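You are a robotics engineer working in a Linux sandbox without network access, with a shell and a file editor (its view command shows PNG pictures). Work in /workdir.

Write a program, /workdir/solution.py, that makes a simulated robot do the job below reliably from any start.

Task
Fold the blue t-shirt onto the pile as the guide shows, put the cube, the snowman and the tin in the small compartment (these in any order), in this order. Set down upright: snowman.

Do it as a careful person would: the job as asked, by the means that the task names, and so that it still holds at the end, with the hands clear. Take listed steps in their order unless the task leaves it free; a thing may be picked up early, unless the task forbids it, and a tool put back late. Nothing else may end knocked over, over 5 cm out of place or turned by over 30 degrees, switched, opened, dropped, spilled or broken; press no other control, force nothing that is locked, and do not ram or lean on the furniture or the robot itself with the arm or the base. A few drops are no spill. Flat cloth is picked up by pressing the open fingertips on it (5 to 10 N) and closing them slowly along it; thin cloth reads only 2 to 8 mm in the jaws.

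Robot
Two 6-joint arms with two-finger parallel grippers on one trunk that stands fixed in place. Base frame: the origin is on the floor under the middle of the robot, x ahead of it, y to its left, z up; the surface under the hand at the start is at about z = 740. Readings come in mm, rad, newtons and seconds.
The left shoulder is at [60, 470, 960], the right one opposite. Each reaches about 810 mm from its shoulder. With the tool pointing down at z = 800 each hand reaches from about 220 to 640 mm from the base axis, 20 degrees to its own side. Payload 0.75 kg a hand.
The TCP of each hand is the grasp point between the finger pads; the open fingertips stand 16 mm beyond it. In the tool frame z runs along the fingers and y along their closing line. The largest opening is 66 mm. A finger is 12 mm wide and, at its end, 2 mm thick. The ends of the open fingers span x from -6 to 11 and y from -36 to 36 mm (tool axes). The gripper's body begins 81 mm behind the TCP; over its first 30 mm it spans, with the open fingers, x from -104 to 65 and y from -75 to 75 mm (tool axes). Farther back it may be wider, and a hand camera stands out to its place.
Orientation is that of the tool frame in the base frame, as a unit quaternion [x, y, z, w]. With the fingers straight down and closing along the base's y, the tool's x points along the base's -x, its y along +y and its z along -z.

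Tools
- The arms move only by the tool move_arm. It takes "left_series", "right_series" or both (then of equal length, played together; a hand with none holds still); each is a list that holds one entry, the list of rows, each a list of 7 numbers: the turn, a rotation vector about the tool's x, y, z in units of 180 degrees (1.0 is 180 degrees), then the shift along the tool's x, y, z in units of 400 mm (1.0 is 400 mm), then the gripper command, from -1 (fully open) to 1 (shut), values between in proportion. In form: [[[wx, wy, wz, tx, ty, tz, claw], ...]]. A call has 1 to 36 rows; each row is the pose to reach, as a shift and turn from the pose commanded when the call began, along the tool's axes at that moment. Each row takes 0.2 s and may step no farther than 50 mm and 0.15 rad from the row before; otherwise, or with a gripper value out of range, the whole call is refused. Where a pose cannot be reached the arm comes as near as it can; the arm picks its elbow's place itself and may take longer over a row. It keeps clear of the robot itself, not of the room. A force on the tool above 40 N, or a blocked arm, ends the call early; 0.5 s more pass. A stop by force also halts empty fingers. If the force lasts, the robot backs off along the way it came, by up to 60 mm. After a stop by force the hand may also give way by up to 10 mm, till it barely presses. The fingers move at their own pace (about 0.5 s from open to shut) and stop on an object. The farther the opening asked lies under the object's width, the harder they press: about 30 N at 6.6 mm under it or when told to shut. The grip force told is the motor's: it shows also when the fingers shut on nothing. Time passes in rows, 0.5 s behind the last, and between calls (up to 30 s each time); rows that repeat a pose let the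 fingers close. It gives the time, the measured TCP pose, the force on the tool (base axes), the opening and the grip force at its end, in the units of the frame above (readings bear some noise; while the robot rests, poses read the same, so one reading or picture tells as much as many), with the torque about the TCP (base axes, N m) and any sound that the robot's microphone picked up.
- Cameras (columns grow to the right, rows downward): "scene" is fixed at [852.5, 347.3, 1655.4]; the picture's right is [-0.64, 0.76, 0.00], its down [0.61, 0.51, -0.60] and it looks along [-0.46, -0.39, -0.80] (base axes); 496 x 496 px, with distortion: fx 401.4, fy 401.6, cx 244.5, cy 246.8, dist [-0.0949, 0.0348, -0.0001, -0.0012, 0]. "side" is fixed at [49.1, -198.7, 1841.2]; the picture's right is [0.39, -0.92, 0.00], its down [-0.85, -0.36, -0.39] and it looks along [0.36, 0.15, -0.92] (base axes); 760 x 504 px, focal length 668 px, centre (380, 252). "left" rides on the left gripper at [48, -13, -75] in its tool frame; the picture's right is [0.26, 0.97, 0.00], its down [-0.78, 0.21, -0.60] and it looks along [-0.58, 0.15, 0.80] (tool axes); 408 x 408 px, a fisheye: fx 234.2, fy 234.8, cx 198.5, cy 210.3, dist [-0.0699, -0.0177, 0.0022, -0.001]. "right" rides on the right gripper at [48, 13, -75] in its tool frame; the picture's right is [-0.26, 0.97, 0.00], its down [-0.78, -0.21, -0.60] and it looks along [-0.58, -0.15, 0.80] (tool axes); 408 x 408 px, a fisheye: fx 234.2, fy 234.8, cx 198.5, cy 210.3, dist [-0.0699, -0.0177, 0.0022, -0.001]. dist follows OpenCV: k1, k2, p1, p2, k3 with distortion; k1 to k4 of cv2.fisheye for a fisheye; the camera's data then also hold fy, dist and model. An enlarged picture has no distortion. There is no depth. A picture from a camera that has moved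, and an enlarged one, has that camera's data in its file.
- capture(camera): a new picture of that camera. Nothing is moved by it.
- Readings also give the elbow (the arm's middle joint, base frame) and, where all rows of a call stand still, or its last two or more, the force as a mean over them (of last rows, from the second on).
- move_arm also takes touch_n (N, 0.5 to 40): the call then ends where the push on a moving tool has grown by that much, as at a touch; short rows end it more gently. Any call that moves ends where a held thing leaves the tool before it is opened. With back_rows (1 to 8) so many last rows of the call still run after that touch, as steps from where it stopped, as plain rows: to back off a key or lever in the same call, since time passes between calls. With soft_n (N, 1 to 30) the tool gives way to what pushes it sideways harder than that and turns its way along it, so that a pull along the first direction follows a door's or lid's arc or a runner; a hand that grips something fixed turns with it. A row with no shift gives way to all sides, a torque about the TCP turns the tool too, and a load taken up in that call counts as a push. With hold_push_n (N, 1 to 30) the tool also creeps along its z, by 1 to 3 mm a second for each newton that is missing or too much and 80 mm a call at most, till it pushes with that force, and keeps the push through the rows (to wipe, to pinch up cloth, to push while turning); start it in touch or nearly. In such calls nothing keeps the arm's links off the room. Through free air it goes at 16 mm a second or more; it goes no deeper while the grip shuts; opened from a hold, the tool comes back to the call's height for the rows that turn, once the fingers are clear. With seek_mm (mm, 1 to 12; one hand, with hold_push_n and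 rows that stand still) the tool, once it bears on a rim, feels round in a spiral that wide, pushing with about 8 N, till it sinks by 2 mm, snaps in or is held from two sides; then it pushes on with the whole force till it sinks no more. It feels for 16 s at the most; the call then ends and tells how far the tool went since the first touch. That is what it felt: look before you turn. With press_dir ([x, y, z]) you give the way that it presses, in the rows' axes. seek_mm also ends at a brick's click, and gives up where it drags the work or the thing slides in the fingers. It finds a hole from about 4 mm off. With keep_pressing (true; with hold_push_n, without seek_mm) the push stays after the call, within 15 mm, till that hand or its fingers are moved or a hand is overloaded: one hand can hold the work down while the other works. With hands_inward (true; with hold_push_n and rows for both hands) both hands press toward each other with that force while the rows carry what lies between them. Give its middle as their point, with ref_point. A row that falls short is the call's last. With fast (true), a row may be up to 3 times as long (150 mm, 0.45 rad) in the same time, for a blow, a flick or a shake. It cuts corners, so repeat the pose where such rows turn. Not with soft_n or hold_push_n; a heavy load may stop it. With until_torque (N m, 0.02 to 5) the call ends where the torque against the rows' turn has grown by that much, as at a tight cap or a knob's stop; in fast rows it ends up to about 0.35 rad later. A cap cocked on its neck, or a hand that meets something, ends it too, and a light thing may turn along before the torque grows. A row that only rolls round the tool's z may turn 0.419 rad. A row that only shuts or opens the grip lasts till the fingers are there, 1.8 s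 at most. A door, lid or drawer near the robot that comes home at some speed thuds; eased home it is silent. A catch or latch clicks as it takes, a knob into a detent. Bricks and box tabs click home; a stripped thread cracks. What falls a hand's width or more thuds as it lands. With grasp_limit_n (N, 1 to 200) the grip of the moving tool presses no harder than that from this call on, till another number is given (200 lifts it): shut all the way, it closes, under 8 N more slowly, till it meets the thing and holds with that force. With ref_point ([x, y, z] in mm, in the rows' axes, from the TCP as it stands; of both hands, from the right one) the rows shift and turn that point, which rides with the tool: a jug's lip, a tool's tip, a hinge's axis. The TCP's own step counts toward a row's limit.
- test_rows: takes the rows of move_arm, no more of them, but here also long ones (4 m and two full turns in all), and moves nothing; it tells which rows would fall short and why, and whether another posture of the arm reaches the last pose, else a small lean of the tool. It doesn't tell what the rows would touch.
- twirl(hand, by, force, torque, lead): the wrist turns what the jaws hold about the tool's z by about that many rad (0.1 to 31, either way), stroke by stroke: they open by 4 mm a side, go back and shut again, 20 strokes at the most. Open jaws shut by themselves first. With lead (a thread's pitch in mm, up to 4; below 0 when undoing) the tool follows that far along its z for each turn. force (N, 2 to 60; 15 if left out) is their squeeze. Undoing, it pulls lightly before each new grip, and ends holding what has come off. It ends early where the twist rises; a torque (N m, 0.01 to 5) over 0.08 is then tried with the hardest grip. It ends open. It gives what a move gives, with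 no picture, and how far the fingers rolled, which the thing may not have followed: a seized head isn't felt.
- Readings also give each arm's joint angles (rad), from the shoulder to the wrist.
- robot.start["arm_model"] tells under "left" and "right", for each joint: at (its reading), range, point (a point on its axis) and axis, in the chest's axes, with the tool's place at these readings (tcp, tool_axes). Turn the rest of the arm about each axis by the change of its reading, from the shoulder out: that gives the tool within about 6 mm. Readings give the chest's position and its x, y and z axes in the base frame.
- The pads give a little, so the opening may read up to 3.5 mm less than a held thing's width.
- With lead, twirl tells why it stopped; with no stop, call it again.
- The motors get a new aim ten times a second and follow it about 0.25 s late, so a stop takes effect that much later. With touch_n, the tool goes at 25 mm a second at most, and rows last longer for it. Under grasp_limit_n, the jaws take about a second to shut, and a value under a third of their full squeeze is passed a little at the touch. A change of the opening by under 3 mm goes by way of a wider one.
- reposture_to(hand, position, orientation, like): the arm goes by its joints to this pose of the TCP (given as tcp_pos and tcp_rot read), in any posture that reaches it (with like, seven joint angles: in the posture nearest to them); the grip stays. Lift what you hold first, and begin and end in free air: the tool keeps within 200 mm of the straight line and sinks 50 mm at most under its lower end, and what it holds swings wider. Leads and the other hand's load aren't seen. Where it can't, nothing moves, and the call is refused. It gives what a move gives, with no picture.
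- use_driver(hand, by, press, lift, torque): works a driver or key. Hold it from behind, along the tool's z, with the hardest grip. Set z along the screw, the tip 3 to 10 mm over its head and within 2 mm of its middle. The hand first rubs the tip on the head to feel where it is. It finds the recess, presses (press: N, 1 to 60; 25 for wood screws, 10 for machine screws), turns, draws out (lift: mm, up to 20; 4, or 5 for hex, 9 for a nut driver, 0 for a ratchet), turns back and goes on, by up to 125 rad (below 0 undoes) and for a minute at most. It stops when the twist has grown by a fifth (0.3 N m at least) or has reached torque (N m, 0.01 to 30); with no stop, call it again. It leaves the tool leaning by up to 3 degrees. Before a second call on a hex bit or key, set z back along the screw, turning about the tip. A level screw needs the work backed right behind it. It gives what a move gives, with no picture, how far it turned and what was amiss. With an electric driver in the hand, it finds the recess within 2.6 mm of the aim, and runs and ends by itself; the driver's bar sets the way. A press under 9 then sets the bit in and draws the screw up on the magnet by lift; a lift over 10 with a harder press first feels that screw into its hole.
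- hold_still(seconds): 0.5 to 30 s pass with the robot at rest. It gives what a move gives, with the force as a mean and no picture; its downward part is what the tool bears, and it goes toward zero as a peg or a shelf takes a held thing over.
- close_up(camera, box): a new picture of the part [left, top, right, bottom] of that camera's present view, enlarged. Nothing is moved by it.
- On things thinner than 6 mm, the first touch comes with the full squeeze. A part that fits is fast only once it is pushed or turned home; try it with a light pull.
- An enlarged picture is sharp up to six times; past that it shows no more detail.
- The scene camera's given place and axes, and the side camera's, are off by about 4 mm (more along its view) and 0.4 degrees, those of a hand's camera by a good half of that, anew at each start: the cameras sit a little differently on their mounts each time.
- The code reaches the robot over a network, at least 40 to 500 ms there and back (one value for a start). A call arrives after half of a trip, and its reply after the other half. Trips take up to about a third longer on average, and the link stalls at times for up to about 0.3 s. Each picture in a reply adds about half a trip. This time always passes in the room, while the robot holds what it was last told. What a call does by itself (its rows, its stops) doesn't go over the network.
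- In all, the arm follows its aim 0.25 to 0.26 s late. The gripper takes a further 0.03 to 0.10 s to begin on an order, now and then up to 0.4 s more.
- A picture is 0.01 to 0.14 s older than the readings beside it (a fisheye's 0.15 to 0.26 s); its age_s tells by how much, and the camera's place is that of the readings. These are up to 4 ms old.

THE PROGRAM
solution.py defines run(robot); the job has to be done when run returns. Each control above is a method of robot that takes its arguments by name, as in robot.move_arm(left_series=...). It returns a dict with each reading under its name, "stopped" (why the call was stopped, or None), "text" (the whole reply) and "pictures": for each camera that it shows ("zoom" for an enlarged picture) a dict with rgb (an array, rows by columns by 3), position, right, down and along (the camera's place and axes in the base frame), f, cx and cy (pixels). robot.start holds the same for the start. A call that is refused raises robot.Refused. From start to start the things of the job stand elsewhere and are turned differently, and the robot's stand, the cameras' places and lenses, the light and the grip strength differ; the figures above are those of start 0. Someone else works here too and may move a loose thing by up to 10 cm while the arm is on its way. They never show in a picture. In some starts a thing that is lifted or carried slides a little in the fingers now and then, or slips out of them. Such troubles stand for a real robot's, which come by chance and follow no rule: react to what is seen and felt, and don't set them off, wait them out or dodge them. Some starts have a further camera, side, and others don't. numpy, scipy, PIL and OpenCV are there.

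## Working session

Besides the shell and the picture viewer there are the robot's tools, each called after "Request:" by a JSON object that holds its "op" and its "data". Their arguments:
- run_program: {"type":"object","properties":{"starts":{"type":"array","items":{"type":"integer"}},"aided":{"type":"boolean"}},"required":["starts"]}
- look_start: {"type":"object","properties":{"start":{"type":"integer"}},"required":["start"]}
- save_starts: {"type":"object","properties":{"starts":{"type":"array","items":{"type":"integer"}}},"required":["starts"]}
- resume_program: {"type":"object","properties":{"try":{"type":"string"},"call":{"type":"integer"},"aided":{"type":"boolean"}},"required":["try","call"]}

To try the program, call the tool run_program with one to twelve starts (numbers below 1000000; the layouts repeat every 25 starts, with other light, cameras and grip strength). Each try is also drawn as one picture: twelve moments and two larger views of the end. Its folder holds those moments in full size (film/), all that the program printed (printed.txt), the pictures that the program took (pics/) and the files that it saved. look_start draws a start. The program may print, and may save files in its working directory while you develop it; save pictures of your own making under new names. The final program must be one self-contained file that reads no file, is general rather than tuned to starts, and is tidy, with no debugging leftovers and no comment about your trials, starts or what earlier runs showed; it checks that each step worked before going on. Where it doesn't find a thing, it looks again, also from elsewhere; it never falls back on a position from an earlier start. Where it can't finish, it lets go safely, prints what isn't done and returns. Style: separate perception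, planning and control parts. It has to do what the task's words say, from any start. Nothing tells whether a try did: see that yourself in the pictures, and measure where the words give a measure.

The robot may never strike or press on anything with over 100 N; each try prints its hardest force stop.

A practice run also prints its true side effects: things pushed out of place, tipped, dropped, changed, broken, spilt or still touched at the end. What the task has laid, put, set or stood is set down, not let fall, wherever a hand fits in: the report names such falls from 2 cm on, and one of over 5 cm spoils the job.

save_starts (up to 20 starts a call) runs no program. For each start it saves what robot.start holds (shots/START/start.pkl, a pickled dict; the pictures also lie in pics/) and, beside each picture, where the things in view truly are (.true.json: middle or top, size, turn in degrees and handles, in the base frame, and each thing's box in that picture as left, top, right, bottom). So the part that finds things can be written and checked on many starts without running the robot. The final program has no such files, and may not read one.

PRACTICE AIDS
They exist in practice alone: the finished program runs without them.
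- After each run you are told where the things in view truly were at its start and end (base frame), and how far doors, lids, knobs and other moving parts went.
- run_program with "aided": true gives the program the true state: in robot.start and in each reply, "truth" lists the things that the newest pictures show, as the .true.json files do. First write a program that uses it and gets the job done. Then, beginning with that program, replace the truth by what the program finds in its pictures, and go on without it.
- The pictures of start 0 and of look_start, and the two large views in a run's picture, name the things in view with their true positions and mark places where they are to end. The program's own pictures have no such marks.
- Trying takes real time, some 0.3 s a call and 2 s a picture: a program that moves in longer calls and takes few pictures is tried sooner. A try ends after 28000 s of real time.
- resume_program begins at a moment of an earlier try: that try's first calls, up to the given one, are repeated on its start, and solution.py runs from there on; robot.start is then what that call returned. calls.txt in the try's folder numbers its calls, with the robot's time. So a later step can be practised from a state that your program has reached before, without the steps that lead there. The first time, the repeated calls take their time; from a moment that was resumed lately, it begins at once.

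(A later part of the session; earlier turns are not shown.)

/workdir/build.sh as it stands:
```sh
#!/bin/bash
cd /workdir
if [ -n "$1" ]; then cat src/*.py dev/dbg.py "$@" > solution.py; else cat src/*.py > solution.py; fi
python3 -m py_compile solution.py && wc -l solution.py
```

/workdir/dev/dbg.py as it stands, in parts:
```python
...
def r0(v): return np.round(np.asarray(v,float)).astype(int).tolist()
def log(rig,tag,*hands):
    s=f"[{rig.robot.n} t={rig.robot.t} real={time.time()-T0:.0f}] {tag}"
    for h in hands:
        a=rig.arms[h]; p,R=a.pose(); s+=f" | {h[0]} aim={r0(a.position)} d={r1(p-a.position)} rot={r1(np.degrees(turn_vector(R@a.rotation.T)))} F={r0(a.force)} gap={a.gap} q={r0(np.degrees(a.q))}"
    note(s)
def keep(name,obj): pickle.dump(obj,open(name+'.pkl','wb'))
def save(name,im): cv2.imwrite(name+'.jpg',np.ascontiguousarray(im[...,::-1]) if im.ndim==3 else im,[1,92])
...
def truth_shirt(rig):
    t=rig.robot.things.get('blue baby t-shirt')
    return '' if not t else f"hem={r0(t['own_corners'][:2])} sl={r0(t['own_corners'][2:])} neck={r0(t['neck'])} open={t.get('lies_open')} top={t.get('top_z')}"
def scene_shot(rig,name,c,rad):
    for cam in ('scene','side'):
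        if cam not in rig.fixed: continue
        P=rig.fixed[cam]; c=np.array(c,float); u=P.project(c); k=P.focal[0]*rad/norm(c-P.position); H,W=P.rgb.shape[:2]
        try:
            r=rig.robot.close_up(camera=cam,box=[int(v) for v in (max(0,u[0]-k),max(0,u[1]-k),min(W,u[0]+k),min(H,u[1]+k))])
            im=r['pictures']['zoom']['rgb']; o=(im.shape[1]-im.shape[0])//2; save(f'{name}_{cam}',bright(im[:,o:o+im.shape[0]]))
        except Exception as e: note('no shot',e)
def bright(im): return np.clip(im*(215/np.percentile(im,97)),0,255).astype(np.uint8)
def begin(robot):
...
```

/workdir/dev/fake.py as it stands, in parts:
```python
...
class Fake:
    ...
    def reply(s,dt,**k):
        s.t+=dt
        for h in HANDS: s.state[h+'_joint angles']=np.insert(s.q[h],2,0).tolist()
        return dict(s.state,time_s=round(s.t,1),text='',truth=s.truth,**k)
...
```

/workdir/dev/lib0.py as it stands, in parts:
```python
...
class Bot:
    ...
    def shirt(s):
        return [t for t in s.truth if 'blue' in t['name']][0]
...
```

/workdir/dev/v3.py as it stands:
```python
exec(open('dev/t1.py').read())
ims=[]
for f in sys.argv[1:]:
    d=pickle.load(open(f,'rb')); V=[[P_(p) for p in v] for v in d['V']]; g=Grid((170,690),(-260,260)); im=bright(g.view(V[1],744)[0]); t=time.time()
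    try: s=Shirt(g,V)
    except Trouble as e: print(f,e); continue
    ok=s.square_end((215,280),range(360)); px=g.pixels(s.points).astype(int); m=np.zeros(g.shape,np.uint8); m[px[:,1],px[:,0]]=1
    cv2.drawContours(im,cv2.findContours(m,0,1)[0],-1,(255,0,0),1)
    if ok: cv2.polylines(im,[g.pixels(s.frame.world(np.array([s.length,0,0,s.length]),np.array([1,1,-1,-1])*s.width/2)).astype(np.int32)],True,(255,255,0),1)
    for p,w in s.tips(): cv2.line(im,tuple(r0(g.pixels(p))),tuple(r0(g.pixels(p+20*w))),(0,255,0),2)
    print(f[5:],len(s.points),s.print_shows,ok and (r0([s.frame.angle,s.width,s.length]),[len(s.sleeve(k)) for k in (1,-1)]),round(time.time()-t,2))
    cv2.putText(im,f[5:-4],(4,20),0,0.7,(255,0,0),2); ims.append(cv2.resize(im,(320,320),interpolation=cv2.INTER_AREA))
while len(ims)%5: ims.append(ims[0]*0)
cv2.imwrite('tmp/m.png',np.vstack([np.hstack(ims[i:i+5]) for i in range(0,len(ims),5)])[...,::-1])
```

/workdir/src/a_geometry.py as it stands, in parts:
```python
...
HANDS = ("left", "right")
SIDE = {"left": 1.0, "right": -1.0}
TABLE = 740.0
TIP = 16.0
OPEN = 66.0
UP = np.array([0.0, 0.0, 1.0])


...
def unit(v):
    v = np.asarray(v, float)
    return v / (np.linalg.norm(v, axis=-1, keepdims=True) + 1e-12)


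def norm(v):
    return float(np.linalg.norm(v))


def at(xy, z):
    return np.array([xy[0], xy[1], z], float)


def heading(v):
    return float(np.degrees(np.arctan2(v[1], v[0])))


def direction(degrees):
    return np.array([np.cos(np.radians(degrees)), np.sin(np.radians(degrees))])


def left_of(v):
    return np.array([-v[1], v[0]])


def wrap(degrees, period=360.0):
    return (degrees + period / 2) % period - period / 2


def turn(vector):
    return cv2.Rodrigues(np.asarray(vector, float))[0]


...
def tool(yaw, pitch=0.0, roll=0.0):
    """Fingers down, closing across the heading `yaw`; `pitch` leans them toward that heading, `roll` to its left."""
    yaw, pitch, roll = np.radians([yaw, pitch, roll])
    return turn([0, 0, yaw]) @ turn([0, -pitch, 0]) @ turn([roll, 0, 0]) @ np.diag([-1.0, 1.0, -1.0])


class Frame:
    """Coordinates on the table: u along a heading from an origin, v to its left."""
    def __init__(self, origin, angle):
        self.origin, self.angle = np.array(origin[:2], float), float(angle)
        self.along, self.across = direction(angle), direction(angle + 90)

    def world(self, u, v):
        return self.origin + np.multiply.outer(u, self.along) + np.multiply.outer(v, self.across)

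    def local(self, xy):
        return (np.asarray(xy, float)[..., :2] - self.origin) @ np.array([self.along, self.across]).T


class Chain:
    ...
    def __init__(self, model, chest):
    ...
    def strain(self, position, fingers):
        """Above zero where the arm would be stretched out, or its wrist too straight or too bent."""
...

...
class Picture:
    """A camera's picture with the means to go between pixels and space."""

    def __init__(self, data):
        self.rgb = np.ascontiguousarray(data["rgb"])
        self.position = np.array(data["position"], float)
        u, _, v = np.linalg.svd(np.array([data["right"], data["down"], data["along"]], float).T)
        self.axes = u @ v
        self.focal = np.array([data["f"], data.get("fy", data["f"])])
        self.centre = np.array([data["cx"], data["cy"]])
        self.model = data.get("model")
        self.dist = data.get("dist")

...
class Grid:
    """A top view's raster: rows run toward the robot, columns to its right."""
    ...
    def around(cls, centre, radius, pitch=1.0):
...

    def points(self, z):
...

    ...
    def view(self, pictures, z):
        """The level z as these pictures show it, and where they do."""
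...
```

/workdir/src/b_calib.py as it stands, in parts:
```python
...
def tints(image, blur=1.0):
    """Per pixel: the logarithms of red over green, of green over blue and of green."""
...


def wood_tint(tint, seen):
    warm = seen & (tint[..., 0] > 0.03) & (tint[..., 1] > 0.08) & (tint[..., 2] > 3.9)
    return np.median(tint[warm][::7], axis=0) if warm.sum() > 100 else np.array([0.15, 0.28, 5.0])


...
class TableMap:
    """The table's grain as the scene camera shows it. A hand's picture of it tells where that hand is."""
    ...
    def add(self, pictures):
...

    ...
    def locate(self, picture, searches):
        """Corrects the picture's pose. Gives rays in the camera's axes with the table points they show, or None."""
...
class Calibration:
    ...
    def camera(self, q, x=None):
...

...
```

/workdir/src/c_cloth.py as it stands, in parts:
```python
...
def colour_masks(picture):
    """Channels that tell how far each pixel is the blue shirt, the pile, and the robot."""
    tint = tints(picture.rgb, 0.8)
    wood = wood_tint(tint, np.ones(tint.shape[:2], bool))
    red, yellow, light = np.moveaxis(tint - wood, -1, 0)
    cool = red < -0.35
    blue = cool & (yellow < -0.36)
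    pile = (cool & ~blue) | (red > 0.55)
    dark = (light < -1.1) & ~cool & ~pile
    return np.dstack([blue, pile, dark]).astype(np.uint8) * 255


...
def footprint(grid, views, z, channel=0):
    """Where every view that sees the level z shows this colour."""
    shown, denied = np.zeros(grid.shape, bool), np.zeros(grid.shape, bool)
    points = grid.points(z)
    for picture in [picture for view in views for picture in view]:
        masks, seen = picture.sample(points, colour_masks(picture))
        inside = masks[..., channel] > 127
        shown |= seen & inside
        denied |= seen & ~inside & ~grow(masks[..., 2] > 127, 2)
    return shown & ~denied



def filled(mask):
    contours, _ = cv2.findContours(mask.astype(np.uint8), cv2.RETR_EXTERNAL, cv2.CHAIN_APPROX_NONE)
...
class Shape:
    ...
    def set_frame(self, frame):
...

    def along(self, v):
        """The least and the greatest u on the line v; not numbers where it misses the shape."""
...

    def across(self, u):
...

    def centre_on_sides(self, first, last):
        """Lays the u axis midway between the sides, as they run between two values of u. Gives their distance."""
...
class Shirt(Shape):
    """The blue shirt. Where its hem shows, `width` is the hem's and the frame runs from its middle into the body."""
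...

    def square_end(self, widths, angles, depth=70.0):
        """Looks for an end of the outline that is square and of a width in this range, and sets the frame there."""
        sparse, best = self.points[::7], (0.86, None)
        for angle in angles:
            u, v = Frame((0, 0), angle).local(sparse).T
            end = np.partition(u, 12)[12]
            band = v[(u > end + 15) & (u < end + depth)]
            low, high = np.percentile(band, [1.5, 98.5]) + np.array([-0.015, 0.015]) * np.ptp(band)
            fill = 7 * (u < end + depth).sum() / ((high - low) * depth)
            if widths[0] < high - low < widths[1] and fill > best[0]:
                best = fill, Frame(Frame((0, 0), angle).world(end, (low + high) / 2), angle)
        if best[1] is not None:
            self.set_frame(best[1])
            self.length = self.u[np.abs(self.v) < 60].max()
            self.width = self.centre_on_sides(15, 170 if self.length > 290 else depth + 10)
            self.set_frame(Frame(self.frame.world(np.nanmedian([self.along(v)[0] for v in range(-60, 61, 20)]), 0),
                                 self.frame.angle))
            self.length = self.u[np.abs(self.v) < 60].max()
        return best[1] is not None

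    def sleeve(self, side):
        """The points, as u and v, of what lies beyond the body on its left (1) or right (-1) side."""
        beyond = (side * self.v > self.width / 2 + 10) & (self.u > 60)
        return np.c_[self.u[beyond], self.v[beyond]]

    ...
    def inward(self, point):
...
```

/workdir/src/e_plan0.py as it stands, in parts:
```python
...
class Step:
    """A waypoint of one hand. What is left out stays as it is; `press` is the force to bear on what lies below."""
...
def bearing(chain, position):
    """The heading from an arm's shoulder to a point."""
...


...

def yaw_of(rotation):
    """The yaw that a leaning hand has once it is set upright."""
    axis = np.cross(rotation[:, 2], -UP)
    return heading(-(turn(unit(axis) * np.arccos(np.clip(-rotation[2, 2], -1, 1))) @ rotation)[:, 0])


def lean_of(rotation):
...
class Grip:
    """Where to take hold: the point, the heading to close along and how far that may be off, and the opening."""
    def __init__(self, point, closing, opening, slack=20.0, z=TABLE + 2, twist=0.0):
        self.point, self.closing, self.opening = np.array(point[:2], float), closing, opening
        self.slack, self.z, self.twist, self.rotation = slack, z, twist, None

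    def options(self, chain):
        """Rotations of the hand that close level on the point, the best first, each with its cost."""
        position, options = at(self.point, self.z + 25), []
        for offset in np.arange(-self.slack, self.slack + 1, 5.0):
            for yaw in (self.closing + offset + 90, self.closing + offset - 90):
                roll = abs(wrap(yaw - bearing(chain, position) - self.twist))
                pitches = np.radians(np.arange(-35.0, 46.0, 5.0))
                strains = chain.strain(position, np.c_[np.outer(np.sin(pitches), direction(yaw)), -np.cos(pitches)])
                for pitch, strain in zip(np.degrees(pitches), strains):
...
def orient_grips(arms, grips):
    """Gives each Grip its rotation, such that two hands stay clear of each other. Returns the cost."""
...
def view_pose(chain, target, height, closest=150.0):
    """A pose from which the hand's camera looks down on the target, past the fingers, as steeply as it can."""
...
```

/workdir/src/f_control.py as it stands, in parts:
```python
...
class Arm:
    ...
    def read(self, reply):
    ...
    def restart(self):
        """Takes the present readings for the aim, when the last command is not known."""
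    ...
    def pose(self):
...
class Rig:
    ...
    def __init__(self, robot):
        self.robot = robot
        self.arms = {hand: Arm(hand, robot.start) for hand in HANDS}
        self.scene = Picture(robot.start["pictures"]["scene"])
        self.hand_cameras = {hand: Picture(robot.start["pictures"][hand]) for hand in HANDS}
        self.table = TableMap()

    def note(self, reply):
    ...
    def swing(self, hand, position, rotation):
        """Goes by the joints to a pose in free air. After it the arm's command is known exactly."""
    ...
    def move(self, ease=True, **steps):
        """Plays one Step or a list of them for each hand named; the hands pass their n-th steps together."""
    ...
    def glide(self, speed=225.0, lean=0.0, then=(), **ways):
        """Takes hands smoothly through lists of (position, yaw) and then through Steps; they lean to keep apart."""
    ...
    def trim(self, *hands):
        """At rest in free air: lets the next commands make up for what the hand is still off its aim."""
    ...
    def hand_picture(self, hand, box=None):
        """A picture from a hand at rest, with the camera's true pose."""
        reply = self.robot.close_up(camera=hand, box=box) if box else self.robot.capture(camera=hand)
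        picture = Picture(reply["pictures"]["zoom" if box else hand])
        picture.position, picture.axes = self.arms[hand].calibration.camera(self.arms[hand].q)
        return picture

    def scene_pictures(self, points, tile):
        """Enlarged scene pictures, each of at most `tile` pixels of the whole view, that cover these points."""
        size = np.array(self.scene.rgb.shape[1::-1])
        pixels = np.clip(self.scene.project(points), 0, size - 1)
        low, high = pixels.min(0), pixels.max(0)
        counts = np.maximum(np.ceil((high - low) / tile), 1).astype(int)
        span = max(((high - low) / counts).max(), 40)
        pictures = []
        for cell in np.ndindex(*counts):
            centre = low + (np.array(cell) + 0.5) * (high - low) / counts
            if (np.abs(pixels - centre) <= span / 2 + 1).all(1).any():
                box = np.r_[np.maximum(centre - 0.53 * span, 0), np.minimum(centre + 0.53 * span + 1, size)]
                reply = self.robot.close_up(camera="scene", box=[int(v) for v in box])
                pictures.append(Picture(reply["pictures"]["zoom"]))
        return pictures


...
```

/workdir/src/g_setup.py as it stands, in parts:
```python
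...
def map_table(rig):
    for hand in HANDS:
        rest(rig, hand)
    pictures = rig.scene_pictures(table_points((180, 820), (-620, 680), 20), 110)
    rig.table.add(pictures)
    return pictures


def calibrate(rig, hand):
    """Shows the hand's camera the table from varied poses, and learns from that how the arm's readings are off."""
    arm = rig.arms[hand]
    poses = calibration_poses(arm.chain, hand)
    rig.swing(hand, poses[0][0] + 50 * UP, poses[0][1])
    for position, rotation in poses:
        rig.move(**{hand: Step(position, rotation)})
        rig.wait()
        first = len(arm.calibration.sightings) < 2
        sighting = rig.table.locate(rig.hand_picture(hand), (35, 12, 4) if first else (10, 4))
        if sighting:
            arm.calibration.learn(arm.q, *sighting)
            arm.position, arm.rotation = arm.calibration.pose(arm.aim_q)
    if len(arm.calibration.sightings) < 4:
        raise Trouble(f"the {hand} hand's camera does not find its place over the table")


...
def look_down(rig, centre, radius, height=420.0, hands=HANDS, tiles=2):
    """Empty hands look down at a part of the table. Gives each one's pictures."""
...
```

```bash
cd /workdir; python3 - <<'E'
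import re
def sub(f,a,b,n=1):
    s=open(f).read(); assert a in s,(f,a); open(f,'w').write(s.replace(a,b,n))
sub('src/a_geometry.py','''    def __init__(self, data):
        self.rgb = np.ascontiguousarray(data["rgb"])
''','''    def __init__(self, data, wood=None):
        self.rgb, self.wood = np.ascontiguousarray(data["rgb"]), wood
''')
sub('src/b_calib.py','''(tint[..., 2] > 3.9)''','''(tint[..., 2] > 3.9) & (tint[..., 2] < 5.35)''')
sub('src/c_cloth.py','''    wood = wood_tint(tint, np.ones(tint.shape[:2], bool))
    red, yellow, light = np.moveaxis(tint - wood, -1, 0)
    cool = red < -0.35
    blue = cool & (yellow < -0.36)
    pile = (cool & ~blue) | (red > 0.55)
    dark = (light < -1.1) & ~cool & ~pile
''','''    red, yellow = np.moveaxis(tint[..., :2] - picture.wood, -1, 0)
    bare = (np.abs(red) < 0.08) & (np.abs(yellow) < 0.1)
    light = tint[..., 2] - np.percentile(tint[bare, 2] if bare.sum() > 500 else tint[..., 2], 75)
    cool = red < -0.3
    blue = cool & (yellow < 0.46 * red)
    pile = (cool & ~blue) | (red > 0.55)
    dark = (light < -1.1) & ~cool & ~pile
''')
sub('src/f_control.py','''        self.table = TableMap()
''','''        self.table, self.wood = TableMap(), {}
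''')
sub('src/f_control.py','''Picture(reply["pictures"]["zoom" if box else hand])''','''Picture(reply["pictures"]["zoom" if box else hand], self.wood.get(hand))''')
sub('src/f_control.py','''pictures.append(Picture(reply["pictures"]["zoom"]))''','''pictures.append(Picture(reply["pictures"]["zoom"], self.wood.get("scene")))''')
sub('src/f_control.py','''    def scene_pictures(self''','''    def learn_wood(self, camera, pictures):
        """Notes the tint that bare wood has to a camera."""
        image, seen = Grid((300, 600), (-150, 450), 2.0).view(pictures, TABLE)
        self.wood[camera] = wood_tint(tints(image), seen)[:2]
        for picture in pictures:
            picture.wood = self.wood[camera]

    def scene_pictures(self''')
sub('src/g_setup.py','''    rig.table.add(pictures)
''','''    rig.table.add(pictures)
    rig.learn_wood("scene", pictures)
''')
sub('src/g_setup.py','''    for position, rotation in poses:
''','''    pictures = []
    for position, rotation in poses:
''')
sub('src/g_setup.py','''        sighting = rig.table.locate(rig.hand_picture(hand), (35''','''        pictures.append(rig.hand_picture(hand))
        sighting = rig.table.locate(pictures[-1], (35''')
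sub('src/g_setup.py','''    if len(arm.calibration.sightings) < 4:''','''    rig.learn_wood(hand, pictures)
    if len(arm.calibration.sightings) < 4:''')
s=open('src/c_cloth.py').read()
a=s.index('    def square_end'); b=s.index('    def sleeve')
s=s[:a]+'''    def square_end(self, widths, angles, depth=70.0):
        """Looks for an end of the outline that is square and of a width in this range, and sets the frame there."""
        sparse, best = self.points[::7], (0.9, None)
        for angle in angles:
            u, v = Frame((0, 0), angle).local(sparse).T
            end = np.partition(u, 40)[40]
            band = v[(u > end + 10) & (u < end + depth)]
            low, high = np.percentile(band, [2, 98]) @ np.array([[98, -2], [-2, 98]]) / 96
            fill = 7 * (u < end + depth).sum() / ((high - low) * depth)
            if widths[0] < high - low < widths[1] and fill > best[0]:
                best = fill, Frame(Frame((0, 0), angle).world(end, (low + high) / 2), angle)
        if best[1] is not None:
            self.set_frame(best[1])
            self.length = self.u[np.abs(self.v) < 60].max()
            self.width = self.centre_on_sides(15, 170 if self.length > 290 else depth + 10)
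            self.set_frame(Frame(self.frame.world(np.nanmedian([self.along(v)[0] for v in range(-60, 61, 20)]), 0),
                                 self.frame.angle))
            self.length = self.u[np.abs(self.v) < 60].max()
            self.squareness = best[0]
        return best[1] is not None

'''+s[b:]
s=s.replace("    return shown & ~denied\n\n\n\n","    return shown & ~denied\n\n\n")
open('src/c_cloth.py','w').write(s)
E
cat > dev/t1.py <<'E'
import glob
for f in sorted(glob.glob('src/*.py'))+['dev/dbg.py']: exec(open(f).read())
def P_(d):
    p=Picture.__new__(Picture); p.__dict__.update(d); return p
def V_(d):
    V=[[P_(p) for p in v] for v in d['V']]
    for v in V:
        if getattr(v[0],'wood',None) is None:
            im,seen=Grid((300,600),(-150,450),2.0).view(v,TABLE); w=wood_tint(tints(im),seen)[:2]
            for p in v: p.wood=w
    return V
E
sed -i "s/V=\[\[P_(p) for p in v\] for v in d\['V'\]\]/V=V_(d)/; s/s.square_end((215,280),range(360))/len(s.points)>48000 and s.square_end((222,278),range(360))/; s/r0(\[s.frame.angle,s.width,s.length\])/r0([s.frame.angle,s.width,s.length,100*s.squareness])/" dev/v3.py; python3 dev/v3.py runs/011_start{3,20,22,24,28,45,47,53,72}/top2.pkl runs/011_start{3,20,24,53,70,72}/top1.pkl
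```

```text
011_start3/top2.pkl 87296 False ([6, 251, 327, 101], [4896, 3858]) 0.2
011_start20/top2.pkl 85319 False ([2, 251, 324, 102], [2891, 3652]) 0.19
011_start22/top2.pkl 42350 False False 0.12
011_start24/top2.pkl 80486 False ([359, 250, 314, 99], [490, 4822]) 0.21
011_start28/top2.pkl 65345 False ([363, 243, 273, 100], [2884, 1658]) 0.19
011_start45/top2.pkl 37799 False False 0.12
011_start47/top2.pkl 24810 False False 0.1
011_start53/top2.pkl 66091 False ([177, 257, 243, 101], [2172, 2600]) 0.17
011_start72/top2.pkl 49968 False ([179, 238, 184, 95], [98, 7571]) 0.18
011_start3/top1.pkl 59549 False ([169, 248, 220, 101], [3690, 1319]) 0.18
011_start20/top1.pkl 57898 False ([180, 245, 212, 101], [2828, 2673]) 0.18
011_start24/top1.pkl 49997 False ([181, 239, 197, 99], [3114, 1217]) 0.18
011_start53/top1.pkl 63548 False ([178, 258, 230, 102], [1751, 2807]) 0.19
011_start70/top1.pkl 62618 False ([177, 253, 229, 101], [2987, 2249]) 0.18
011_start72/top1.pkl 63289 False ([173, 253, 228, 101], [3421, 2675]) 0.15
```

View /workdir/tmp/m.png

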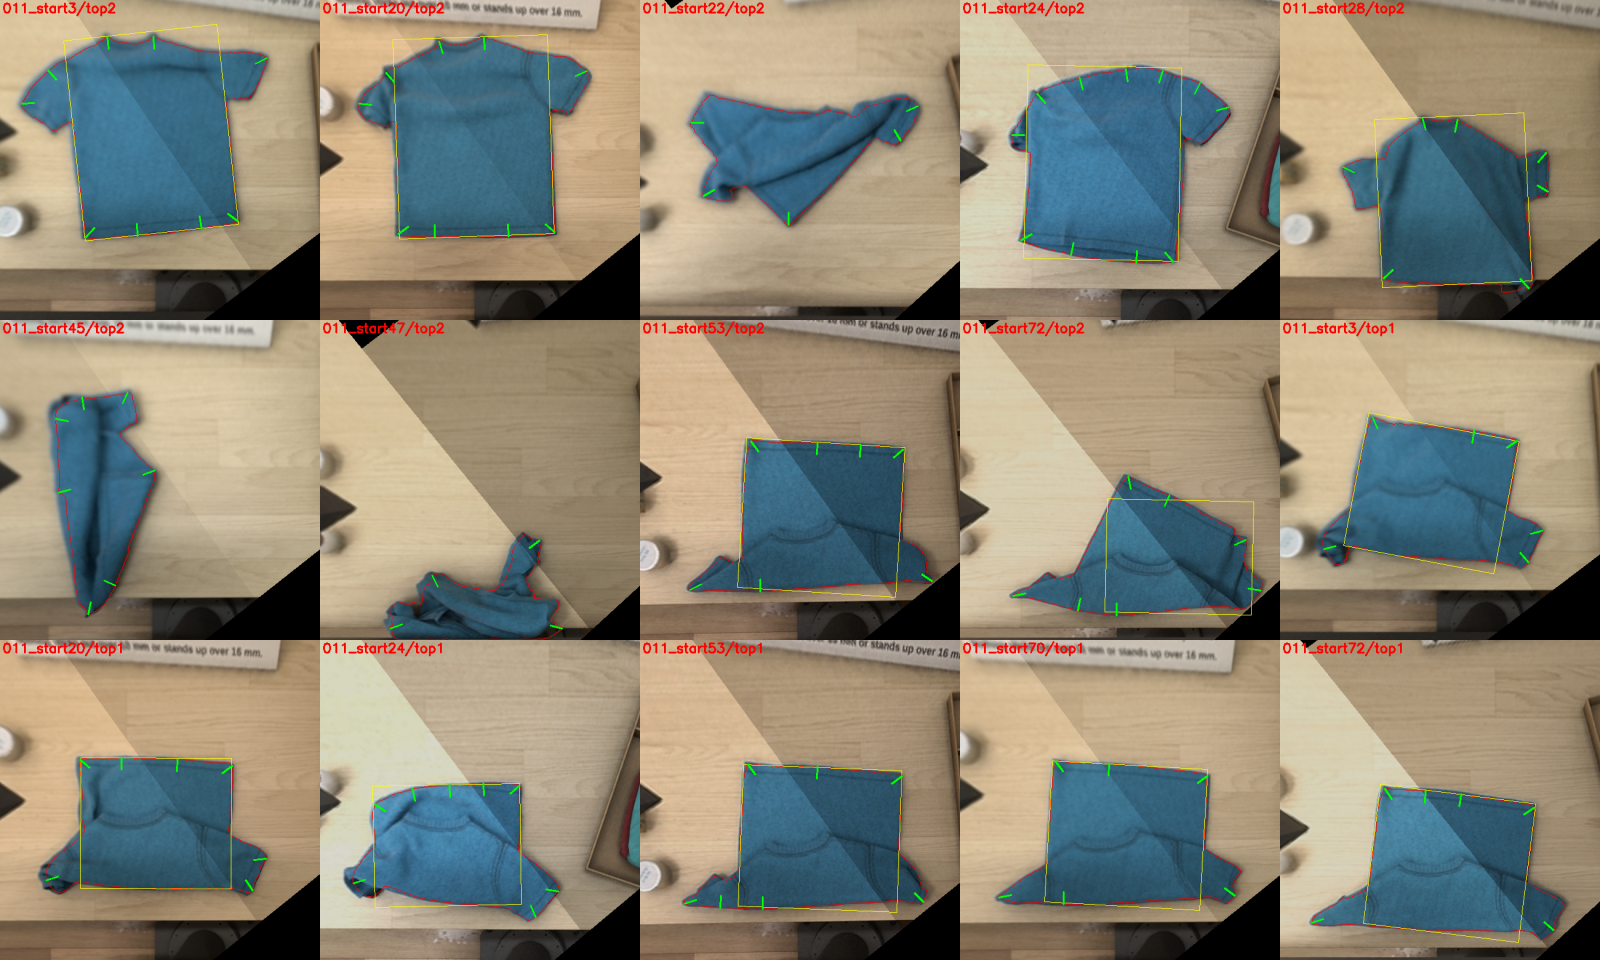

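```bash
cd /workdir; python3 - <<'E'
def sub(f,a,b,n=1):
    s=open(f).read(); assert a in s,(f,a); open(f,'w').write(s.replace(a,b,n))
sub('src/c_cloth.py','(0.9, None)','(0.965, None)')
sub('src/e_plan0.py','''        self.slack, self.z, self.twist, self.rotation = slack, z, twist, None
''','''        self.slack, self.z, self.twist, self.rotation = slack, z, twist, None
        self.end = self.point

    @classmethod
    def on_edge(cls, edge, inward, bite, margin=7.0, **more):
        """One finger lands `bite` inside a cloth's edge and stays there while the other sweeps the edge up to it."""
        grip = cls(edge + (bite - margin) / 2 * inward, heading(inward), bite + margin, **more)
        grip.end = edge + (bite - 2) * inward
        return grip
''')
E
cat > src/f_hands.py <<'E'
def pinch(rig, grips, press=7.0, hover=25.0):
    """Takes hold of cloth: the open fingertips press on it and close slowly. Tells whether every hand holds some."""
    if any(grip.rotation is None for grip in grips.values()):
        orient_grips(rig.arms, grips)
    rig.move(**{hand: [Step(at(grip.point, grip.z + hover + 45), grip.rotation, grip.opening),
                       Step(at(grip.point, grip.z + hover), speed=150)] for hand, grip in grips.items()})
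    rig.trim(*grips)
    steps = {}
    for hand, grip in grips.items():
        z = grip.z + 8 * abs(grip.rotation[2, 0]) + grip.opening / 2 * abs(grip.rotation[2, 1])
        low = z - grip.opening / 2 * abs(grip.rotation[2, 1])
        steps[hand] = [Step(at(grip.point, z), speed=80), Step(press=press, seconds=0.4),
                       Step(at(grip.end, low), press=press, opening=0, seconds=1.0)]
    rig.move(False, **steps)
    for hand in grips:
        arm = rig.arms[hand]
        arm.trim, arm.least_gap = np.zeros(6), CLOTH_GAP if arm.gap > CLOTH_GAP else None
    return all(rig.arms[hand].least_gap for hand in grips)


def let_go(rig, away, opening=30.0):
    """Opens hands and takes each away through its list of shifts."""
    steps = {}
    for hand, shifts in away.items():
        arm = rig.arms[hand]
        arm.least_gap, steps[hand] = None, [Step(opening=opening, seconds=0.4)]
        for shift in shifts:
            position = arm.position + shift
            steps[hand].append(Step(position, eased(arm.chain, position, arm.rotation), speed=150))
    rig.move(**steps)


def stretch(rig, most, pull=8.0):
    """Draws the hands apart till the cloth between them holds them back. Gives the span at which it is just taut."""
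    left, right = rig.arms["left"], rig.arms["right"]
    while True:
        between = left.position - right.position
        lag = norm(between) - norm(left.pose()[0] - right.pose()[0])
        if lag > pull or norm(between) > most:
            return norm(between) - lag - 6
        rig.move(**{hand: Step(rig.arms[hand].position + SIDE[hand] * 6 * unit(between)) for hand in HANDS})


def abreast(rig, stations, span):
    """Ways for both hands, `span` apart along y, whose middle passes these points."""
    between = rig.arms["left"].position - rig.arms["right"].position
    return {hand: [(np.add(station, (0, SIDE[hand] * span / 2, 0)),
                    yaw_of(rig.arms[hand].rotation) + wrap(90 - heading(between))) for station in stations]
            for hand in HANDS}


E
python3 - <<'E'
def sub(f,a,b,n=1):
    s=open(f).read(); assert a in s,(f,a); open(f,'w').write(s.replace(a,b,n))
sub('/workdir/src/a_geometry.py','OPEN = 66.0\n','OPEN = 66.0\nCLOTH_GAP = 0.8\n')
sub('/workdir/src/e_plan0.py','''def yaw_of(''','''def eased(chain, position, rotation):
    """The rotation, tipped toward or away from the shoulder just as far as the arm needs to reach the position."""
    axis = at(left_of(direction(bearing(chain, position))), 0)
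    angles = np.radians([sense * angle for angle in np.arange(0, 50, 1.5) for sense in (-1, 1)])
    options = np.array([turn(angle * axis) @ rotation for angle in angles])
    return options[np.maximum(chain.strain(np.asarray(position, float), options[:, :, 2]), 0).argmin()]


def yaw_of(''')
E
cat > dev/x_common.py <<'E'
def wrapped(name,after):
    f=globals()[name]
    def g(rig,*a,**k):
        r=f(rig,*a,**k); after(rig,r,*a); return r
    globals()[name]=g
wrapped('pinch',lambda rig,r,grips,*a: log(rig,f'pinch {r} '+' '.join(f"yaw{yaw_of(g.rotation):.0f}/lean{lean_of(g.rotation):.0f}" for g in grips.values()),*grips))
wrapped('stretch',lambda rig,r,*a: log(rig,f'stretch {r:.0f}'))
def top(rig,name,c,rad=290,height=430,z=TABLE+4):
    V=look_down(rig,np.array(c,float),rad,height); g=Grid.around(c,rad,1.0)
    im=bright(g.view(V[1],z)[0]); keep(name,dict(V=[[p.__dict__ for p in v] for v in V],things=dict(rig.robot.things)))
    s=Shirt(g,V,z); save(name,im); log(rig,name+f' area={len(s.points)} '+truth_shirt(rig)); return s
def setup(robot):
    rig=begin(robot); f=f'/workdir/cache/{rig.number}.pkl'
    if os.path.exists(f):
        d=pickle.load(open(f,'rb'))
        for h in HANDS: rig.arms[h].calibration.x=d[h]; rig.arms[h].restart()
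        for h in HANDS: rig.swing(h,*view_pose(rig.arms[h].chain,np.array([430,SIDE[h]*60]),420,170))
        for h in HANDS: rig.learn_wood(h,[rig.hand_picture(h)])
        rig.edge=find_edge(rig); note('edge',rig.edge)
        return rig
    pics=map_table(rig); keep('map',dict(pics=[p.__dict__ for p in pics],things=dict(rig.robot.things)))
    for h in HANDS:
        calibrate(rig,h); rig.move(**{h:Step(*view_pose(rig.arms[h].chain,np.array([430,SIDE[h]*100]),420))})
    pickle.dump({h:rig.arms[h].calibration.x for h in HANDS},open(f,'wb')); rig.edge=find_edge(rig); note('edge',rig.edge); return rig
def find_edge(rig):
    V=look_down(rig,np.array([330,0.]),200,400); g=Grid((170,340),(-200,200))
    im=g.view(V[0],TABLE)[0].astype(float); p=np.percentile(np.log(im[...,0]+5),80,axis=1); d=p[:-4]-p[4:]; d[p[4:]<2]=0
    return g.corner[0]-(d.argmax()+2)
def run(robot):
    try: main(robot)
    except Exception: note(traceback.format_exc())
E
cat > dev/e12.py <<'E'
def by_sleeves(rig,shirt,near,y0,tag):
    tips=shirt.tips(); c=shirt.points.mean(0); tip,inw=max(tips,key=lambda t:norm(t[0]-c)-0.25*(t[0]-c)[1]); x=near+150
    L,R=rig.arms['left'],rig.arms['right']
    rig.move(left=Step([330,380+y0,1000],tool(-30,30)))
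    if not pinch(rig,dict(right=Grip(tip+15*inw,heading(inw)+90,46,30)),hover=45): return let_go(rig,dict(right=[60*UP]))
    rig.glide(right=[(R.position+90*UP,yaw_of(R.rotation)),([x,y0,1050],50),([x-20,y0+130,1190],60),([x-20,y0+170,1080],60),([x,y0+50,1030],55),([x,y0-230,950],35)])
    c=np.array([x,y0+40.]); V=look_down(rig,c,170,330,('left',),1); s=Shirt(Grid.around(c,170),V); tip=s.points[s.points[:,1].argmax()]; inw=s.inward(tip)
    pinch(rig,dict(left=Grip(tip+13*inw,heading(inw)+90,36,45))); span=norm(L.position-R.position)+30
    rig.glide(lean=15,left=[(L.position+60*UP,yaw_of(L.rotation)),([near+270,y0+span/2,1040],-60)],right=[(R.position+40*UP,35),([near+270,y0-span/2,1040],60)])
    span=stretch(rig,430)
    rig.glide(lean=15,**abreast(rig,[(near+320,y0,990),(near+180,y0,830),(near+50,y0,756)],span))
    let_go(rig,{h:[(0,SIDE[h]*15,60)] for h in HANDS},35)
def by_shoulders(rig,shirt,near,y0,tag):
    grips={}; F=shirt.frame; flat=shirt.length>290
    for side in (1,-1):
        hand='left' if side*F.across[1]>0 else 'right'
        if flat: v=side*(shirt.width/2-15); grips[hand]=Grip.on_edge(F.world(shirt.along(v)[1],v),-F.along,22,slack=25)
        else:
            edge=np.abs(shirt.across(min(shirt.sleeve(side)[:,0])-25)[(1+side)//2]); v=side*(edge+16)
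            grips[hand]=Grip.on_edge(F.world(shirt.along(v)[0],v),F.along,24,slack=25)
    if not pinch(rig,grips): return let_go(rig,{h:[60*UP] for h in HANDS})
    L,R=rig.arms['left'],rig.arms['right']; span=norm(L.position-R.position)
    ways=abreast(rig,[(near+100,y0,1000),(near+5,y0,1100)],span)
    rig.glide(**{h:[(rig.arms[h].position+50*UP,yaw_of(rig.arms[h].rotation))]+w for h,w in ways.items()})
    span=stretch(rig,span+50,6); scene_shot(rig,tag+'_hang',[near,y0,940],260); log(rig,'hang '+truth_shirt(rig))
    rig.glide(**abreast(rig,[(near-25,y0,1060),(near+60,y0,1000),(near+190,y0,830),(near+(300 if flat else 285),y0,750)],span))
    let_go(rig,{h:[(10,SIDE[h]*10,60)] for h in HANDS})
def arc(rig,hand,start,end,height,count=8):
    arm=rig.arms[hand]; steps=[]
    for a in np.arange(1,count+1)/count*np.pi:
        p=start+(end-start)*(1-np.cos(a))/2+UP*height*np.sin(a); steps.append(Step(p,eased(arm.chain,p,arm.rotation),speed=150))
    return steps
def side_fold(rig,shirt,F,side,variant,layer):
    shirt.set_frame(F); same='left' if side>0 else 'right'; other='right' if side>0 else 'left'; inward=-side*F.across; k=(1+side)//2; line=80
    u=30 if variant==1 else 15; bite=16 if variant==1 else 22
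    hem=Grip.on_edge(F.world(u,shirt.across(u)[k]),inward,bite,slack=15)
    sl=shirt.sleeve(side); tip=sl[(side*sl[:,1]).argmax()]; u=tip[0]-(8 if variant!=1 else 22)
    cuff=Grip.on_edge(F.world(u,shirt.across(u)[k]),inward,24,slack=15)
    groups=[{same:cuff},{same:hem}] if variant==2 else [{same:cuff,other:hem}]
    for grips in groups:
        if variant==3:
            orient_grips(rig.arms,grips)
            for h,g in grips.items():
                r=turn(-np.radians(20)*at(left_of(inward),0))@g.rotation; g.rotation=eased(rig.arms[h].chain,at(g.point,770),r)
        pinch(rig,grips); steps={}
        for h,g in grips.items():
            r=side*F.local(g.end)[1]-line; end=at(g.end+inward*(2*r-(2 if g is hem else 4)),TABLE+(10 if g is hem else 12+layer))
            steps[h]=arc(rig,h,at(g.end,TABLE+3),end,22 if g is hem else 0.55*r)
        rig.move(**steps); log(rig,'folded',*grips); scene_shot(rig,f'fold{side}',[*F.world(160,0),760],230)
        let_go(rig,{h:[at(inward*22,8),at(inward*30,60)] for h in grips},16)
def length_fold(rig,shirt,variant):
    F=shirt.frame; grips={}; w=shirt.across(15); mid=w.mean(); half=(w[1]-w[0])/2-(20 if variant%2 else 26)
    for h in HANDS:
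        v=mid+SIDE[h]*half; grips[h]=Grip.on_edge(F.world(shirt.along(v)[0],v),F.along,24,slack=10)
    pinch(rig,grips); target=2*(shirt.length-178)-8; ways={}
    for h,g in grips.items():
        u,v=F.local(g.end); travel=target-2*u; yaw=yaw_of(rig.arms[h].rotation); v-=mid
        ways[h]=[(at(F.world(u+travel*a,v),TABLE+z),yaw) for a,z in ((0.03,25),(0.2,75),(0.5,105),(0.8,75),(0.96,35),(1,20))]
    rig.glide(speed=160,lean=30,**ways); log(rig,'length',*HANDS); scene_shot(rig,'length',[*F.world(200,0),760],230)
    let_go(rig,{h:[at(F.along*22,8),at(F.along*25+SIDE[h]*20*F.across,60)] for h in HANDS},16)
def main(robot):
    rig=setup(robot); near=max(rig.edge+22,252); y0=0; variant=rig.number//25%4; c=[near+170,y0]
    for k in range(5):
        s=top(rig,f'top{k}',c); hem=len(s.points)>48000 and s.square_end((222,278),range(360))
        sleeves=hem and [len(s.sleeve(i)) for i in (1,-1)]; note('hem',hem and r0([*s.frame.origin,s.frame.angle,s.width,s.length]),sleeves,s.print_shows)
        if hem and s.length>316 and min(sleeves)>2200 and abs(wrap(s.frame.angle))<15: break
        if k==4: return
        try:
            if hem and (s.length>290 or min(sleeves)>700): by_shoulders(rig,s,near,y0,f'g{k}')
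            else: by_sleeves(rig,s,near,y0,f'g{k}')
        except Halted as e: note('HALT',e); return
    F=s.frame; length=s.length; save('flat',cv2.imread(f'top{k}.jpg')[...,::-1])
    side_fold(rig,s,F,1,variant,0); s=top(rig,'side1',c); s.width=250; s.set_frame(F); note('sides',[r0(np.nan_to_num(s.across(u))) for u in range(15,310,40)])
    side_fold(rig,s,F,-1,variant,5); s=top(rig,'side2',c); s.set_frame(F); note('sides',[r0(np.nan_to_num(s.across(u))) for u in range(15,310,40)])
    s.centre_on_sides(15,280); s.length=s.u.max(); length_fold(rig,s,variant); s=top(rig,'half',c,z=750); s.set_frame(F); note('size',r0([s.u.min(),s.u.max(),s.v.min(),s.v.max()]))
E
./build.sh dev/x_common.py dev/e12.py
cat > dev/fake2.py <<'E'
# dry run of the cloth steps on saved outlines
import sys; sys.argv=[sys.argv[0],'3']
src=open('/workdir/dev/fake.py').read().split("if 'footprint' in globals()")[0]; exec(src)
def load(f):
    d=pickle.load(open('/workdir/runs/'+f,'rb')); V=[[Picture.__new__(Picture) for p in v] for v in d['V']]
    for v,w in zip(V,d['V']):
        for p,q in zip(v,w): p.__dict__.update(q); p.wood=np.array([.14,.23])
    return Shirt(Grid((170,690),(-260,260)),V)
find_edge=lambda rig:250; bright=lambda im:im
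rig=setup(Fake()); heap=load('011_start53/top0.pkl'); half=load('011_start53/top1.pkl'); half.square_end((222,278),range(360)); flat=load('011_start3/top2.pkl'); flat.square_end((222,278),range(360))
def view(): look_down(rig,np.array([430,0.]),290,430)
S=Shirt; Shirt=lambda *a:heap; by_sleeves(rig,heap,272,0,'a'); view(); by_shoulders(rig,half,272,0,'a'); view(); by_shoulders(rig,flat,272,0,'a'); view()
for v in range(4):
    for side in (1,-1): note('variant',v,side); side_fold(rig,flat,flat.frame,side,v,0); view()
flat.points=flat.points[np.abs(flat.v)<82]; flat.set_frame(flat.frame); length_fold(rig,flat,0); view(); length_fold(rig,flat,1)
print(open('log.txt').read())
E
python3 dev/fake2.py | cut -c1-250 | sed 's/d=\[[^]]*\] rot=\[[^]]*\] F=\[[^]]*\]//g'
```

```text
1238 solution.py
edge 250
[7 t=13.3 real=1] pinch True yaw86/lean0 | r aim=[427, -123, 742]  gap=3 q=[44, 45, 81, -2, 57, -42]
[13 t=28.3 real=1] pinch True yaw-91/lean0 | l aim=[410, 88, 742]  gap=3 q=[49, 46, 78, 1, 55, -37]
[16 t=32.4 real=1] stretch 431
[26 t=46.2 real=1] pinch True yaw88/lean0 yaw-92/lean0 | r aim=[310, -173, 742]  gap=3 q=[51, 28, 113, -2, 40, -36] | l aim=[280, 117, 742]  gap
[32 t=52.6 real=1] stretch 353
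[34 t=53.2 real=1] hang hem=[[475, -39, 742], [406, 186, 742]] sl=[[271, 187, 743], [334, -157, 758]] neck=[395, 46, 746] open=0.56 top=778.0
[44 t=67.2 real=1] pinch True yaw-79/lean20 yaw71/lean30 | l aim=[581, 137, 745]  gap=3 q=[29, 55, 60, 19, 52, -56] | r aim=[587, -85, 746]  ga
[50 t=74.0 real=2] stretch 281
[52 t=74.6 real=2] hang hem=[[475, -39, 742], [406, 186, 742]] sl=[[271, 187, 743], [334, -157, 758]] neck=[395, 46, 746] open=0.56 top=778.0
variant 0 1
[62 t=89.0 real=2] pinch True yaw6/lean0 yaw11/lean30 | l aim=[511, 196, 742]  gap=3 q=[33, 47, 75, 1, 56, 43] | r aim=[315, 102, 746]  gap=3 q=
[63 t=92.1 real=2] folded | l aim=[531, 7, 752]  gap=3 q=[46, 58, 53, 0, 43, 57] | r aim=[320, 55, 750]  gap=3 q=[74, 51, 71, -39, 51, 86]
variant 0 -1
[74 t=103.8 real=2] pinch True yaw6/lean10 yaw-9/lean45 | r aim=[586, -150, 743]  gap=3 q=[34, 62, 47, -6, 66, 29] | l aim=[337, -106, 748]  gap=3
[75 t=106.9 real=2] folded | r aim=[566, 35, 752]  gap=3 q=[49, 64, 46, -18, 31, 56] | l aim=[332, -59, 750]  gap=3 q=[79, 53, 73, -58, 49, 112]
variant 1 1
[86 t=119.0 real=3] pinch True yaw6/lean0 yaw21/lean30 | l aim=[498, 182, 742]  gap=3 q=[35, 47, 76, 1, 55, 45] | r aim=[329, 110, 746]  gap=3 
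[87 t=121.7 real=3] folded | l aim=[516, 18, 752]  gap=3 q=[46, 58, 52, 0, 51, 58] | r aim=[336, 50, 750]  gap=3 q=[71, 48, 77, -39, 42, 76]
variant 1 -1
!! left [313, -122, 752] 582 [78, 69, 43, -46, 58, 96] [0, 0, 0, 1, 0, 0]
[98 t=133.2 real=3] pinch True yaw6/lean5 yaw-9/lean45 | r aim=[571, -145, 743]  gap=3 q=[35, 64, 42, -4, 72, 29] | l aim=[353, -110, 748]  gap=3 
[99 t=135.9 real=3] folded | r aim=[552, 27, 752]  gap=3 q=[48, 63, 46, -9, 37, 47] | l aim=[346, -52, 750]  gap=3 q=[77, 52, 75, -59, 48, 112]
variant 2 1
[110 t=147.6 real=3] pinch True yaw6/lean0 | l aim=[511, 196, 742]  gap=3 q=[33, 47, 75, 1, 56, 43]
[111 t=150.7 real=3] folded | l aim=[531, 7, 752]  gap=3 q=[46, 58, 54, 0, 43, 57]
[116 t=157.6 real=3] pinch True yaw6/lean0 | l aim=[315, 102, 742]  gap=3 q=[58, 36, 98, 1, 45, 68]
[117 t=159.7 real=3] folded | l aim=[320, 55, 750]  gap=3 q=[60, 40, 85, 1, 51, 71]
variant 2 -1
[128 t=171.2 real=3] pinch True yaw6/lean10 | r aim=[586, -150, 743]  gap=3 q=[34, 62, 47, -6, 66, 29]
[129 t=174.3 real=3] folded | r aim=[566, 35, 752]  gap=3 q=[49, 64, 46, -18, 31, 56]
[134 t=181.6 real=3] pinch True yaw6/lean0 | r aim=[337, -106, 742]  gap=3 q=[54, 38, 94, -2, 50, 48]
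[135 t=183.7 real=3] folded | r aim=[332, -59, 750]  gap=3 q=[58, 42, 83, -2, 56, 52]
variant 3 1
[146 t=195.4 real=4] pinch True yaw6/lean20 yaw10/lean40 | l aim=[511, 196, 742]  gap=3 q=[26, 42, 89, 26, 40, 18] | r aim=[315, 102, 747]  g
[147 t=198.5 real=4] folded | l aim=[531, 7, 752]  gap=3 q=[41, 58, 54, 21, 44, 40] | r aim=[320, 55, 750]  gap=3 q=[78, 53, 72, -54, 55, 100]
variant 3 -1
!! left [295, -121, 749] 580 [81, 70, 45, -55, 61, 105] [0, 0, 0, 1, 0, 0]
[158 t=210.4 real=4] pinch True yaw4/lean22 yaw-8/lean52 | r aim=[586, -150, 743]  gap=3 q=[27, 56, 62, 18, 50, 11] | l aim=[337, -106, 748]  gap
[159 t=213.7 real=4] folded | r aim=[566, 35, 752]  gap=3 q=[43, 64, 47, 21, 31, 20] | l aim=[332, -59, 750]  gap=3 q=[81, 56, 73, -66, 54, 121]
[170 t=225.2 real=4] pinch True yaw-84/lean25 yaw96/lean35 | l aim=[329, 54, 745]  gap=3 q=[54, 34, 107, 38, 20, -59] | r aim=[340, -56, 747]  g
!! room -4
[171 t=228.3 real=4] length | l aim=[571, 80, 760]  gap=3 q=[39, 46, 82, -3, 8, -37] | r aim=[584, -30, 760]  gap=3 q=[41, 54, 69, -3, 13, -55]
[182 t=240.2 real=5] pinch True yaw-84/lean20 yaw96/lean35 | l aim=[329, 60, 745]  gap=3 q=[54, 34, 104, 24, 25, -45] | r aim=[341, -62, 747]  ga
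!! room 5
[183 t=243.3 real=5] length | l aim=[570, 86, 760]  gap=3 q=[38, 46, 83, -3, 8, -38] | r aim=[584, -36, 760]  gap=3 q=[40, 54, 69, -3, 13, -55]
```

```bash
cd /workdir; python3 - <<'E'
def sub(f,a,b,n=1):
    s=open(f).read(); assert a in s,(f,a); open(f,'w').write(s.replace(a,b,n))
f='dev/e12.py'
sub(f,'''    u=30 if variant==1 else 15; bite=16 if variant==1 else 22
    hem=Grip.on_edge(F.world(u,shirt.across(u)[k]),inward,bite,slack=15)
''','''    u=25 if variant==3 else 15; bite=18 if variant==3 else 22
    hem=Grip.on_edge(F.world(u,shirt.across(u)[k]),inward,bite,slack=25 if variant==1 else 5)
    if variant==0: v=shirt.across(15)[k]; hem=Grip.on_edge(F.world(shirt.along(v-side*15)[0],v),unit(inward+F.along),30,margin=2,slack=10)
''')
sub(f,"if variant==2 else [{same:cuff,other:hem}]","if variant==2 else [{same:hem},{same:cuff}] if variant==3 else [{same:cuff,other:hem}]")
s=open(f).read(); a=s.index("        u,v=F.local(g.end); travel"); b=s.index("log(rig,'length'")
s=s[:a]+'''        u,v=F.local(g.end); ways[h]=arc(rig,h,at(g.end,TABLE+3),at(F.world(target-u,v-mid),TABLE+20),85 if variant<2 else 115,12)
    rig.move(**ways); '''+s[b:]
open(f,'w').write(s)
E
./build.sh dev/x_common.py dev/e12.py; python3 dev/fake2.py | cut -c1-250 | sed 's/d=\[[^]]*\] rot=\[[^]]*\] F=\[[^]]*\]//g' | grep -v folded | tail -32
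```

```text
1238 solution.py
[32 t=52.6 real=1] stretch 353
[34 t=53.2 real=1] hang hem=[[475, -39, 742], [406, 186, 742]] sl=[[271, 187, 743], [334, -157, 758]] neck=[395, 46, 746] open=0.56 top=778.0
[44 t=67.2 real=1] pinch True yaw-79/lean20 yaw71/lean30 | l aim=[581, 137, 745]  gap=3 q=[29, 55, 60, 19, 52, -56] | r aim=[587, -85, 746]  ga
[50 t=74.0 real=2] stretch 281
[52 t=74.6 real=2] hang hem=[[475, -39, 742], [406, 186, 742]] sl=[[271, 187, 743], [334, -157, 758]] neck=[395, 46, 746] open=0.56 top=778.0
variant 0 1
[62 t=89.0 real=2] pinch True yaw6/lean0 yaw51/lean15 | l aim=[511, 196, 742]  gap=3 q=[33, 47, 75, 1, 56, 43] | r aim=[323, 103, 744]  gap=3 q=[
variant 0 -1
[74 t=103.6 real=2] pinch True yaw6/lean10 yaw-39/lean20 | r aim=[586, -150, 743]  gap=3 q=[34, 62, 47, -6, 66, 29] | l aim=[345, -106, 745]  gap=3
!! room -9
!! room -27
variant 1 1
[86 t=118.8 real=3] pinch True yaw6/lean0 yaw11/lean30 | l aim=[498, 182, 742]  gap=3 q=[35, 47, 76, 1, 55, 45] | r aim=[315, 102, 746]  gap=3 
variant 1 -1
[98 t=133.0 real=3] pinch True yaw6/lean5 yaw-19/lean30 | r aim=[571, -145, 743]  gap=3 q=[35, 64, 42, -4, 72, 29] | l aim=[337, -106, 746]  gap=3
variant 2 1
[110 t=147.4 real=3] pinch True yaw6/lean0 | l aim=[511, 196, 742]  gap=3 q=[33, 47, 75, 1, 56, 43]
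[116 t=157.4 real=3] pinch True yaw6/lean0 | l aim=[315, 102, 742]  gap=3 q=[58, 36, 98, 1, 45, 68]
variant 2 -1
[128 t=171.0 real=3] pinch True yaw6/lean10 | r aim=[586, -150, 743]  gap=3 q=[34, 62, 47, -6, 66, 29]
[134 t=181.4 real=3] pinch True yaw6/lean0 | r aim=[337, -106, 742]  gap=3 q=[54, 38, 94, -2, 50, 48]
variant 3 1
[146 t=194.8 real=3] pinch True yaw6/lean20 | l aim=[324, 107, 742]  gap=3 q=[51, 30, 114, 32, 21, 34]
[152 t=204.0 real=3] pinch True yaw6/lean20 | l aim=[511, 196, 742]  gap=3 q=[26, 42, 89, 26, 40, 18]
variant 3 -1
[164 t=218.6 real=3] pinch True yaw6/lean20 | r aim=[348, -109, 742]  gap=3 q=[46, 34, 106, 30, 33, 13]
[170 t=227.8 real=3] pinch True yaw4/lean22 | r aim=[586, -150, 743]  gap=3 q=[27, 56, 62, 18, 50, 11]
[182 t=242.6 real=4] pinch True yaw-84/lean25 yaw96/lean35 | l aim=[329, 54, 745]  gap=3 q=[54, 34, 107, 38, 20, -59] | r aim=[340, -56, 747]  g
[183 t=246.1 real=4] length | l aim=[571, 80, 760]  gap=3 q=[32, 57, 55, 26, 51, -61] | r aim=[584, -30, 760]  gap=3 q=[31, 65, 46, 48, 50, -98]
[194 t=258.0 real=4] pinch True yaw-84/lean20 yaw96/lean35 | l aim=[329, 60, 745]  gap=3 q=[54, 34, 104, 24, 25, -45] | r aim=[341, -62, 747]  ga
[195 t=261.5 real=4] length | l aim=[570, 86, 760]  gap=3 q=[33, 56, 55, 21, 52, -57] | r aim=[584, -36, 760]  gap=3 q=[30, 64, 49, 49, 50, -99]
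```

```bash
cd /workdir; sed -i 's/unit(inward+F.along),30,margin=2,slack=10/unit(inward+0.6*F.along),28,margin=3,slack=0/; s/F.world(shirt.along(v-side\*15)\[0\],v),unit/F.world(shirt.along(v-side*15)[0]+5,v),unit/' dev/e12.py; ./build.sh dev/x_common.py dev/e12.py; python3 dev/fake2.py | cut -c1-150 | sed 's/d=\[[^]]*\] rot=\[[^]]*\] F=\[[^]]*\]//g' | grep -A4 'variant 0'
```

```text
1238 solution.py
variant 0 1
[62 t=89.0 real=2] pinch True yaw6/lean0 yaw37/lean20 | l aim=[511, 196, 742]  gap=3 q=[33, 47, 7
[63 t=92.1 real=2] folded | l aim=[531, 7, 752]  gap=3 q=[46, 58, 53, 0, 43, 57] | r aim=[327, 5
variant 0 -1
[74 t=103.6 real=2] pinch True yaw6/lean10 yaw-25/lean25 | r aim=[586, -150, 743]  gap=3 q=[34, 62
!! room -1
[75 t=106.7 real=2] folded | r aim=[566, 35, 752]  gap=3 q=[49, 64, 46, -18, 31, 56] | l aim=[339,
!! room -15
```

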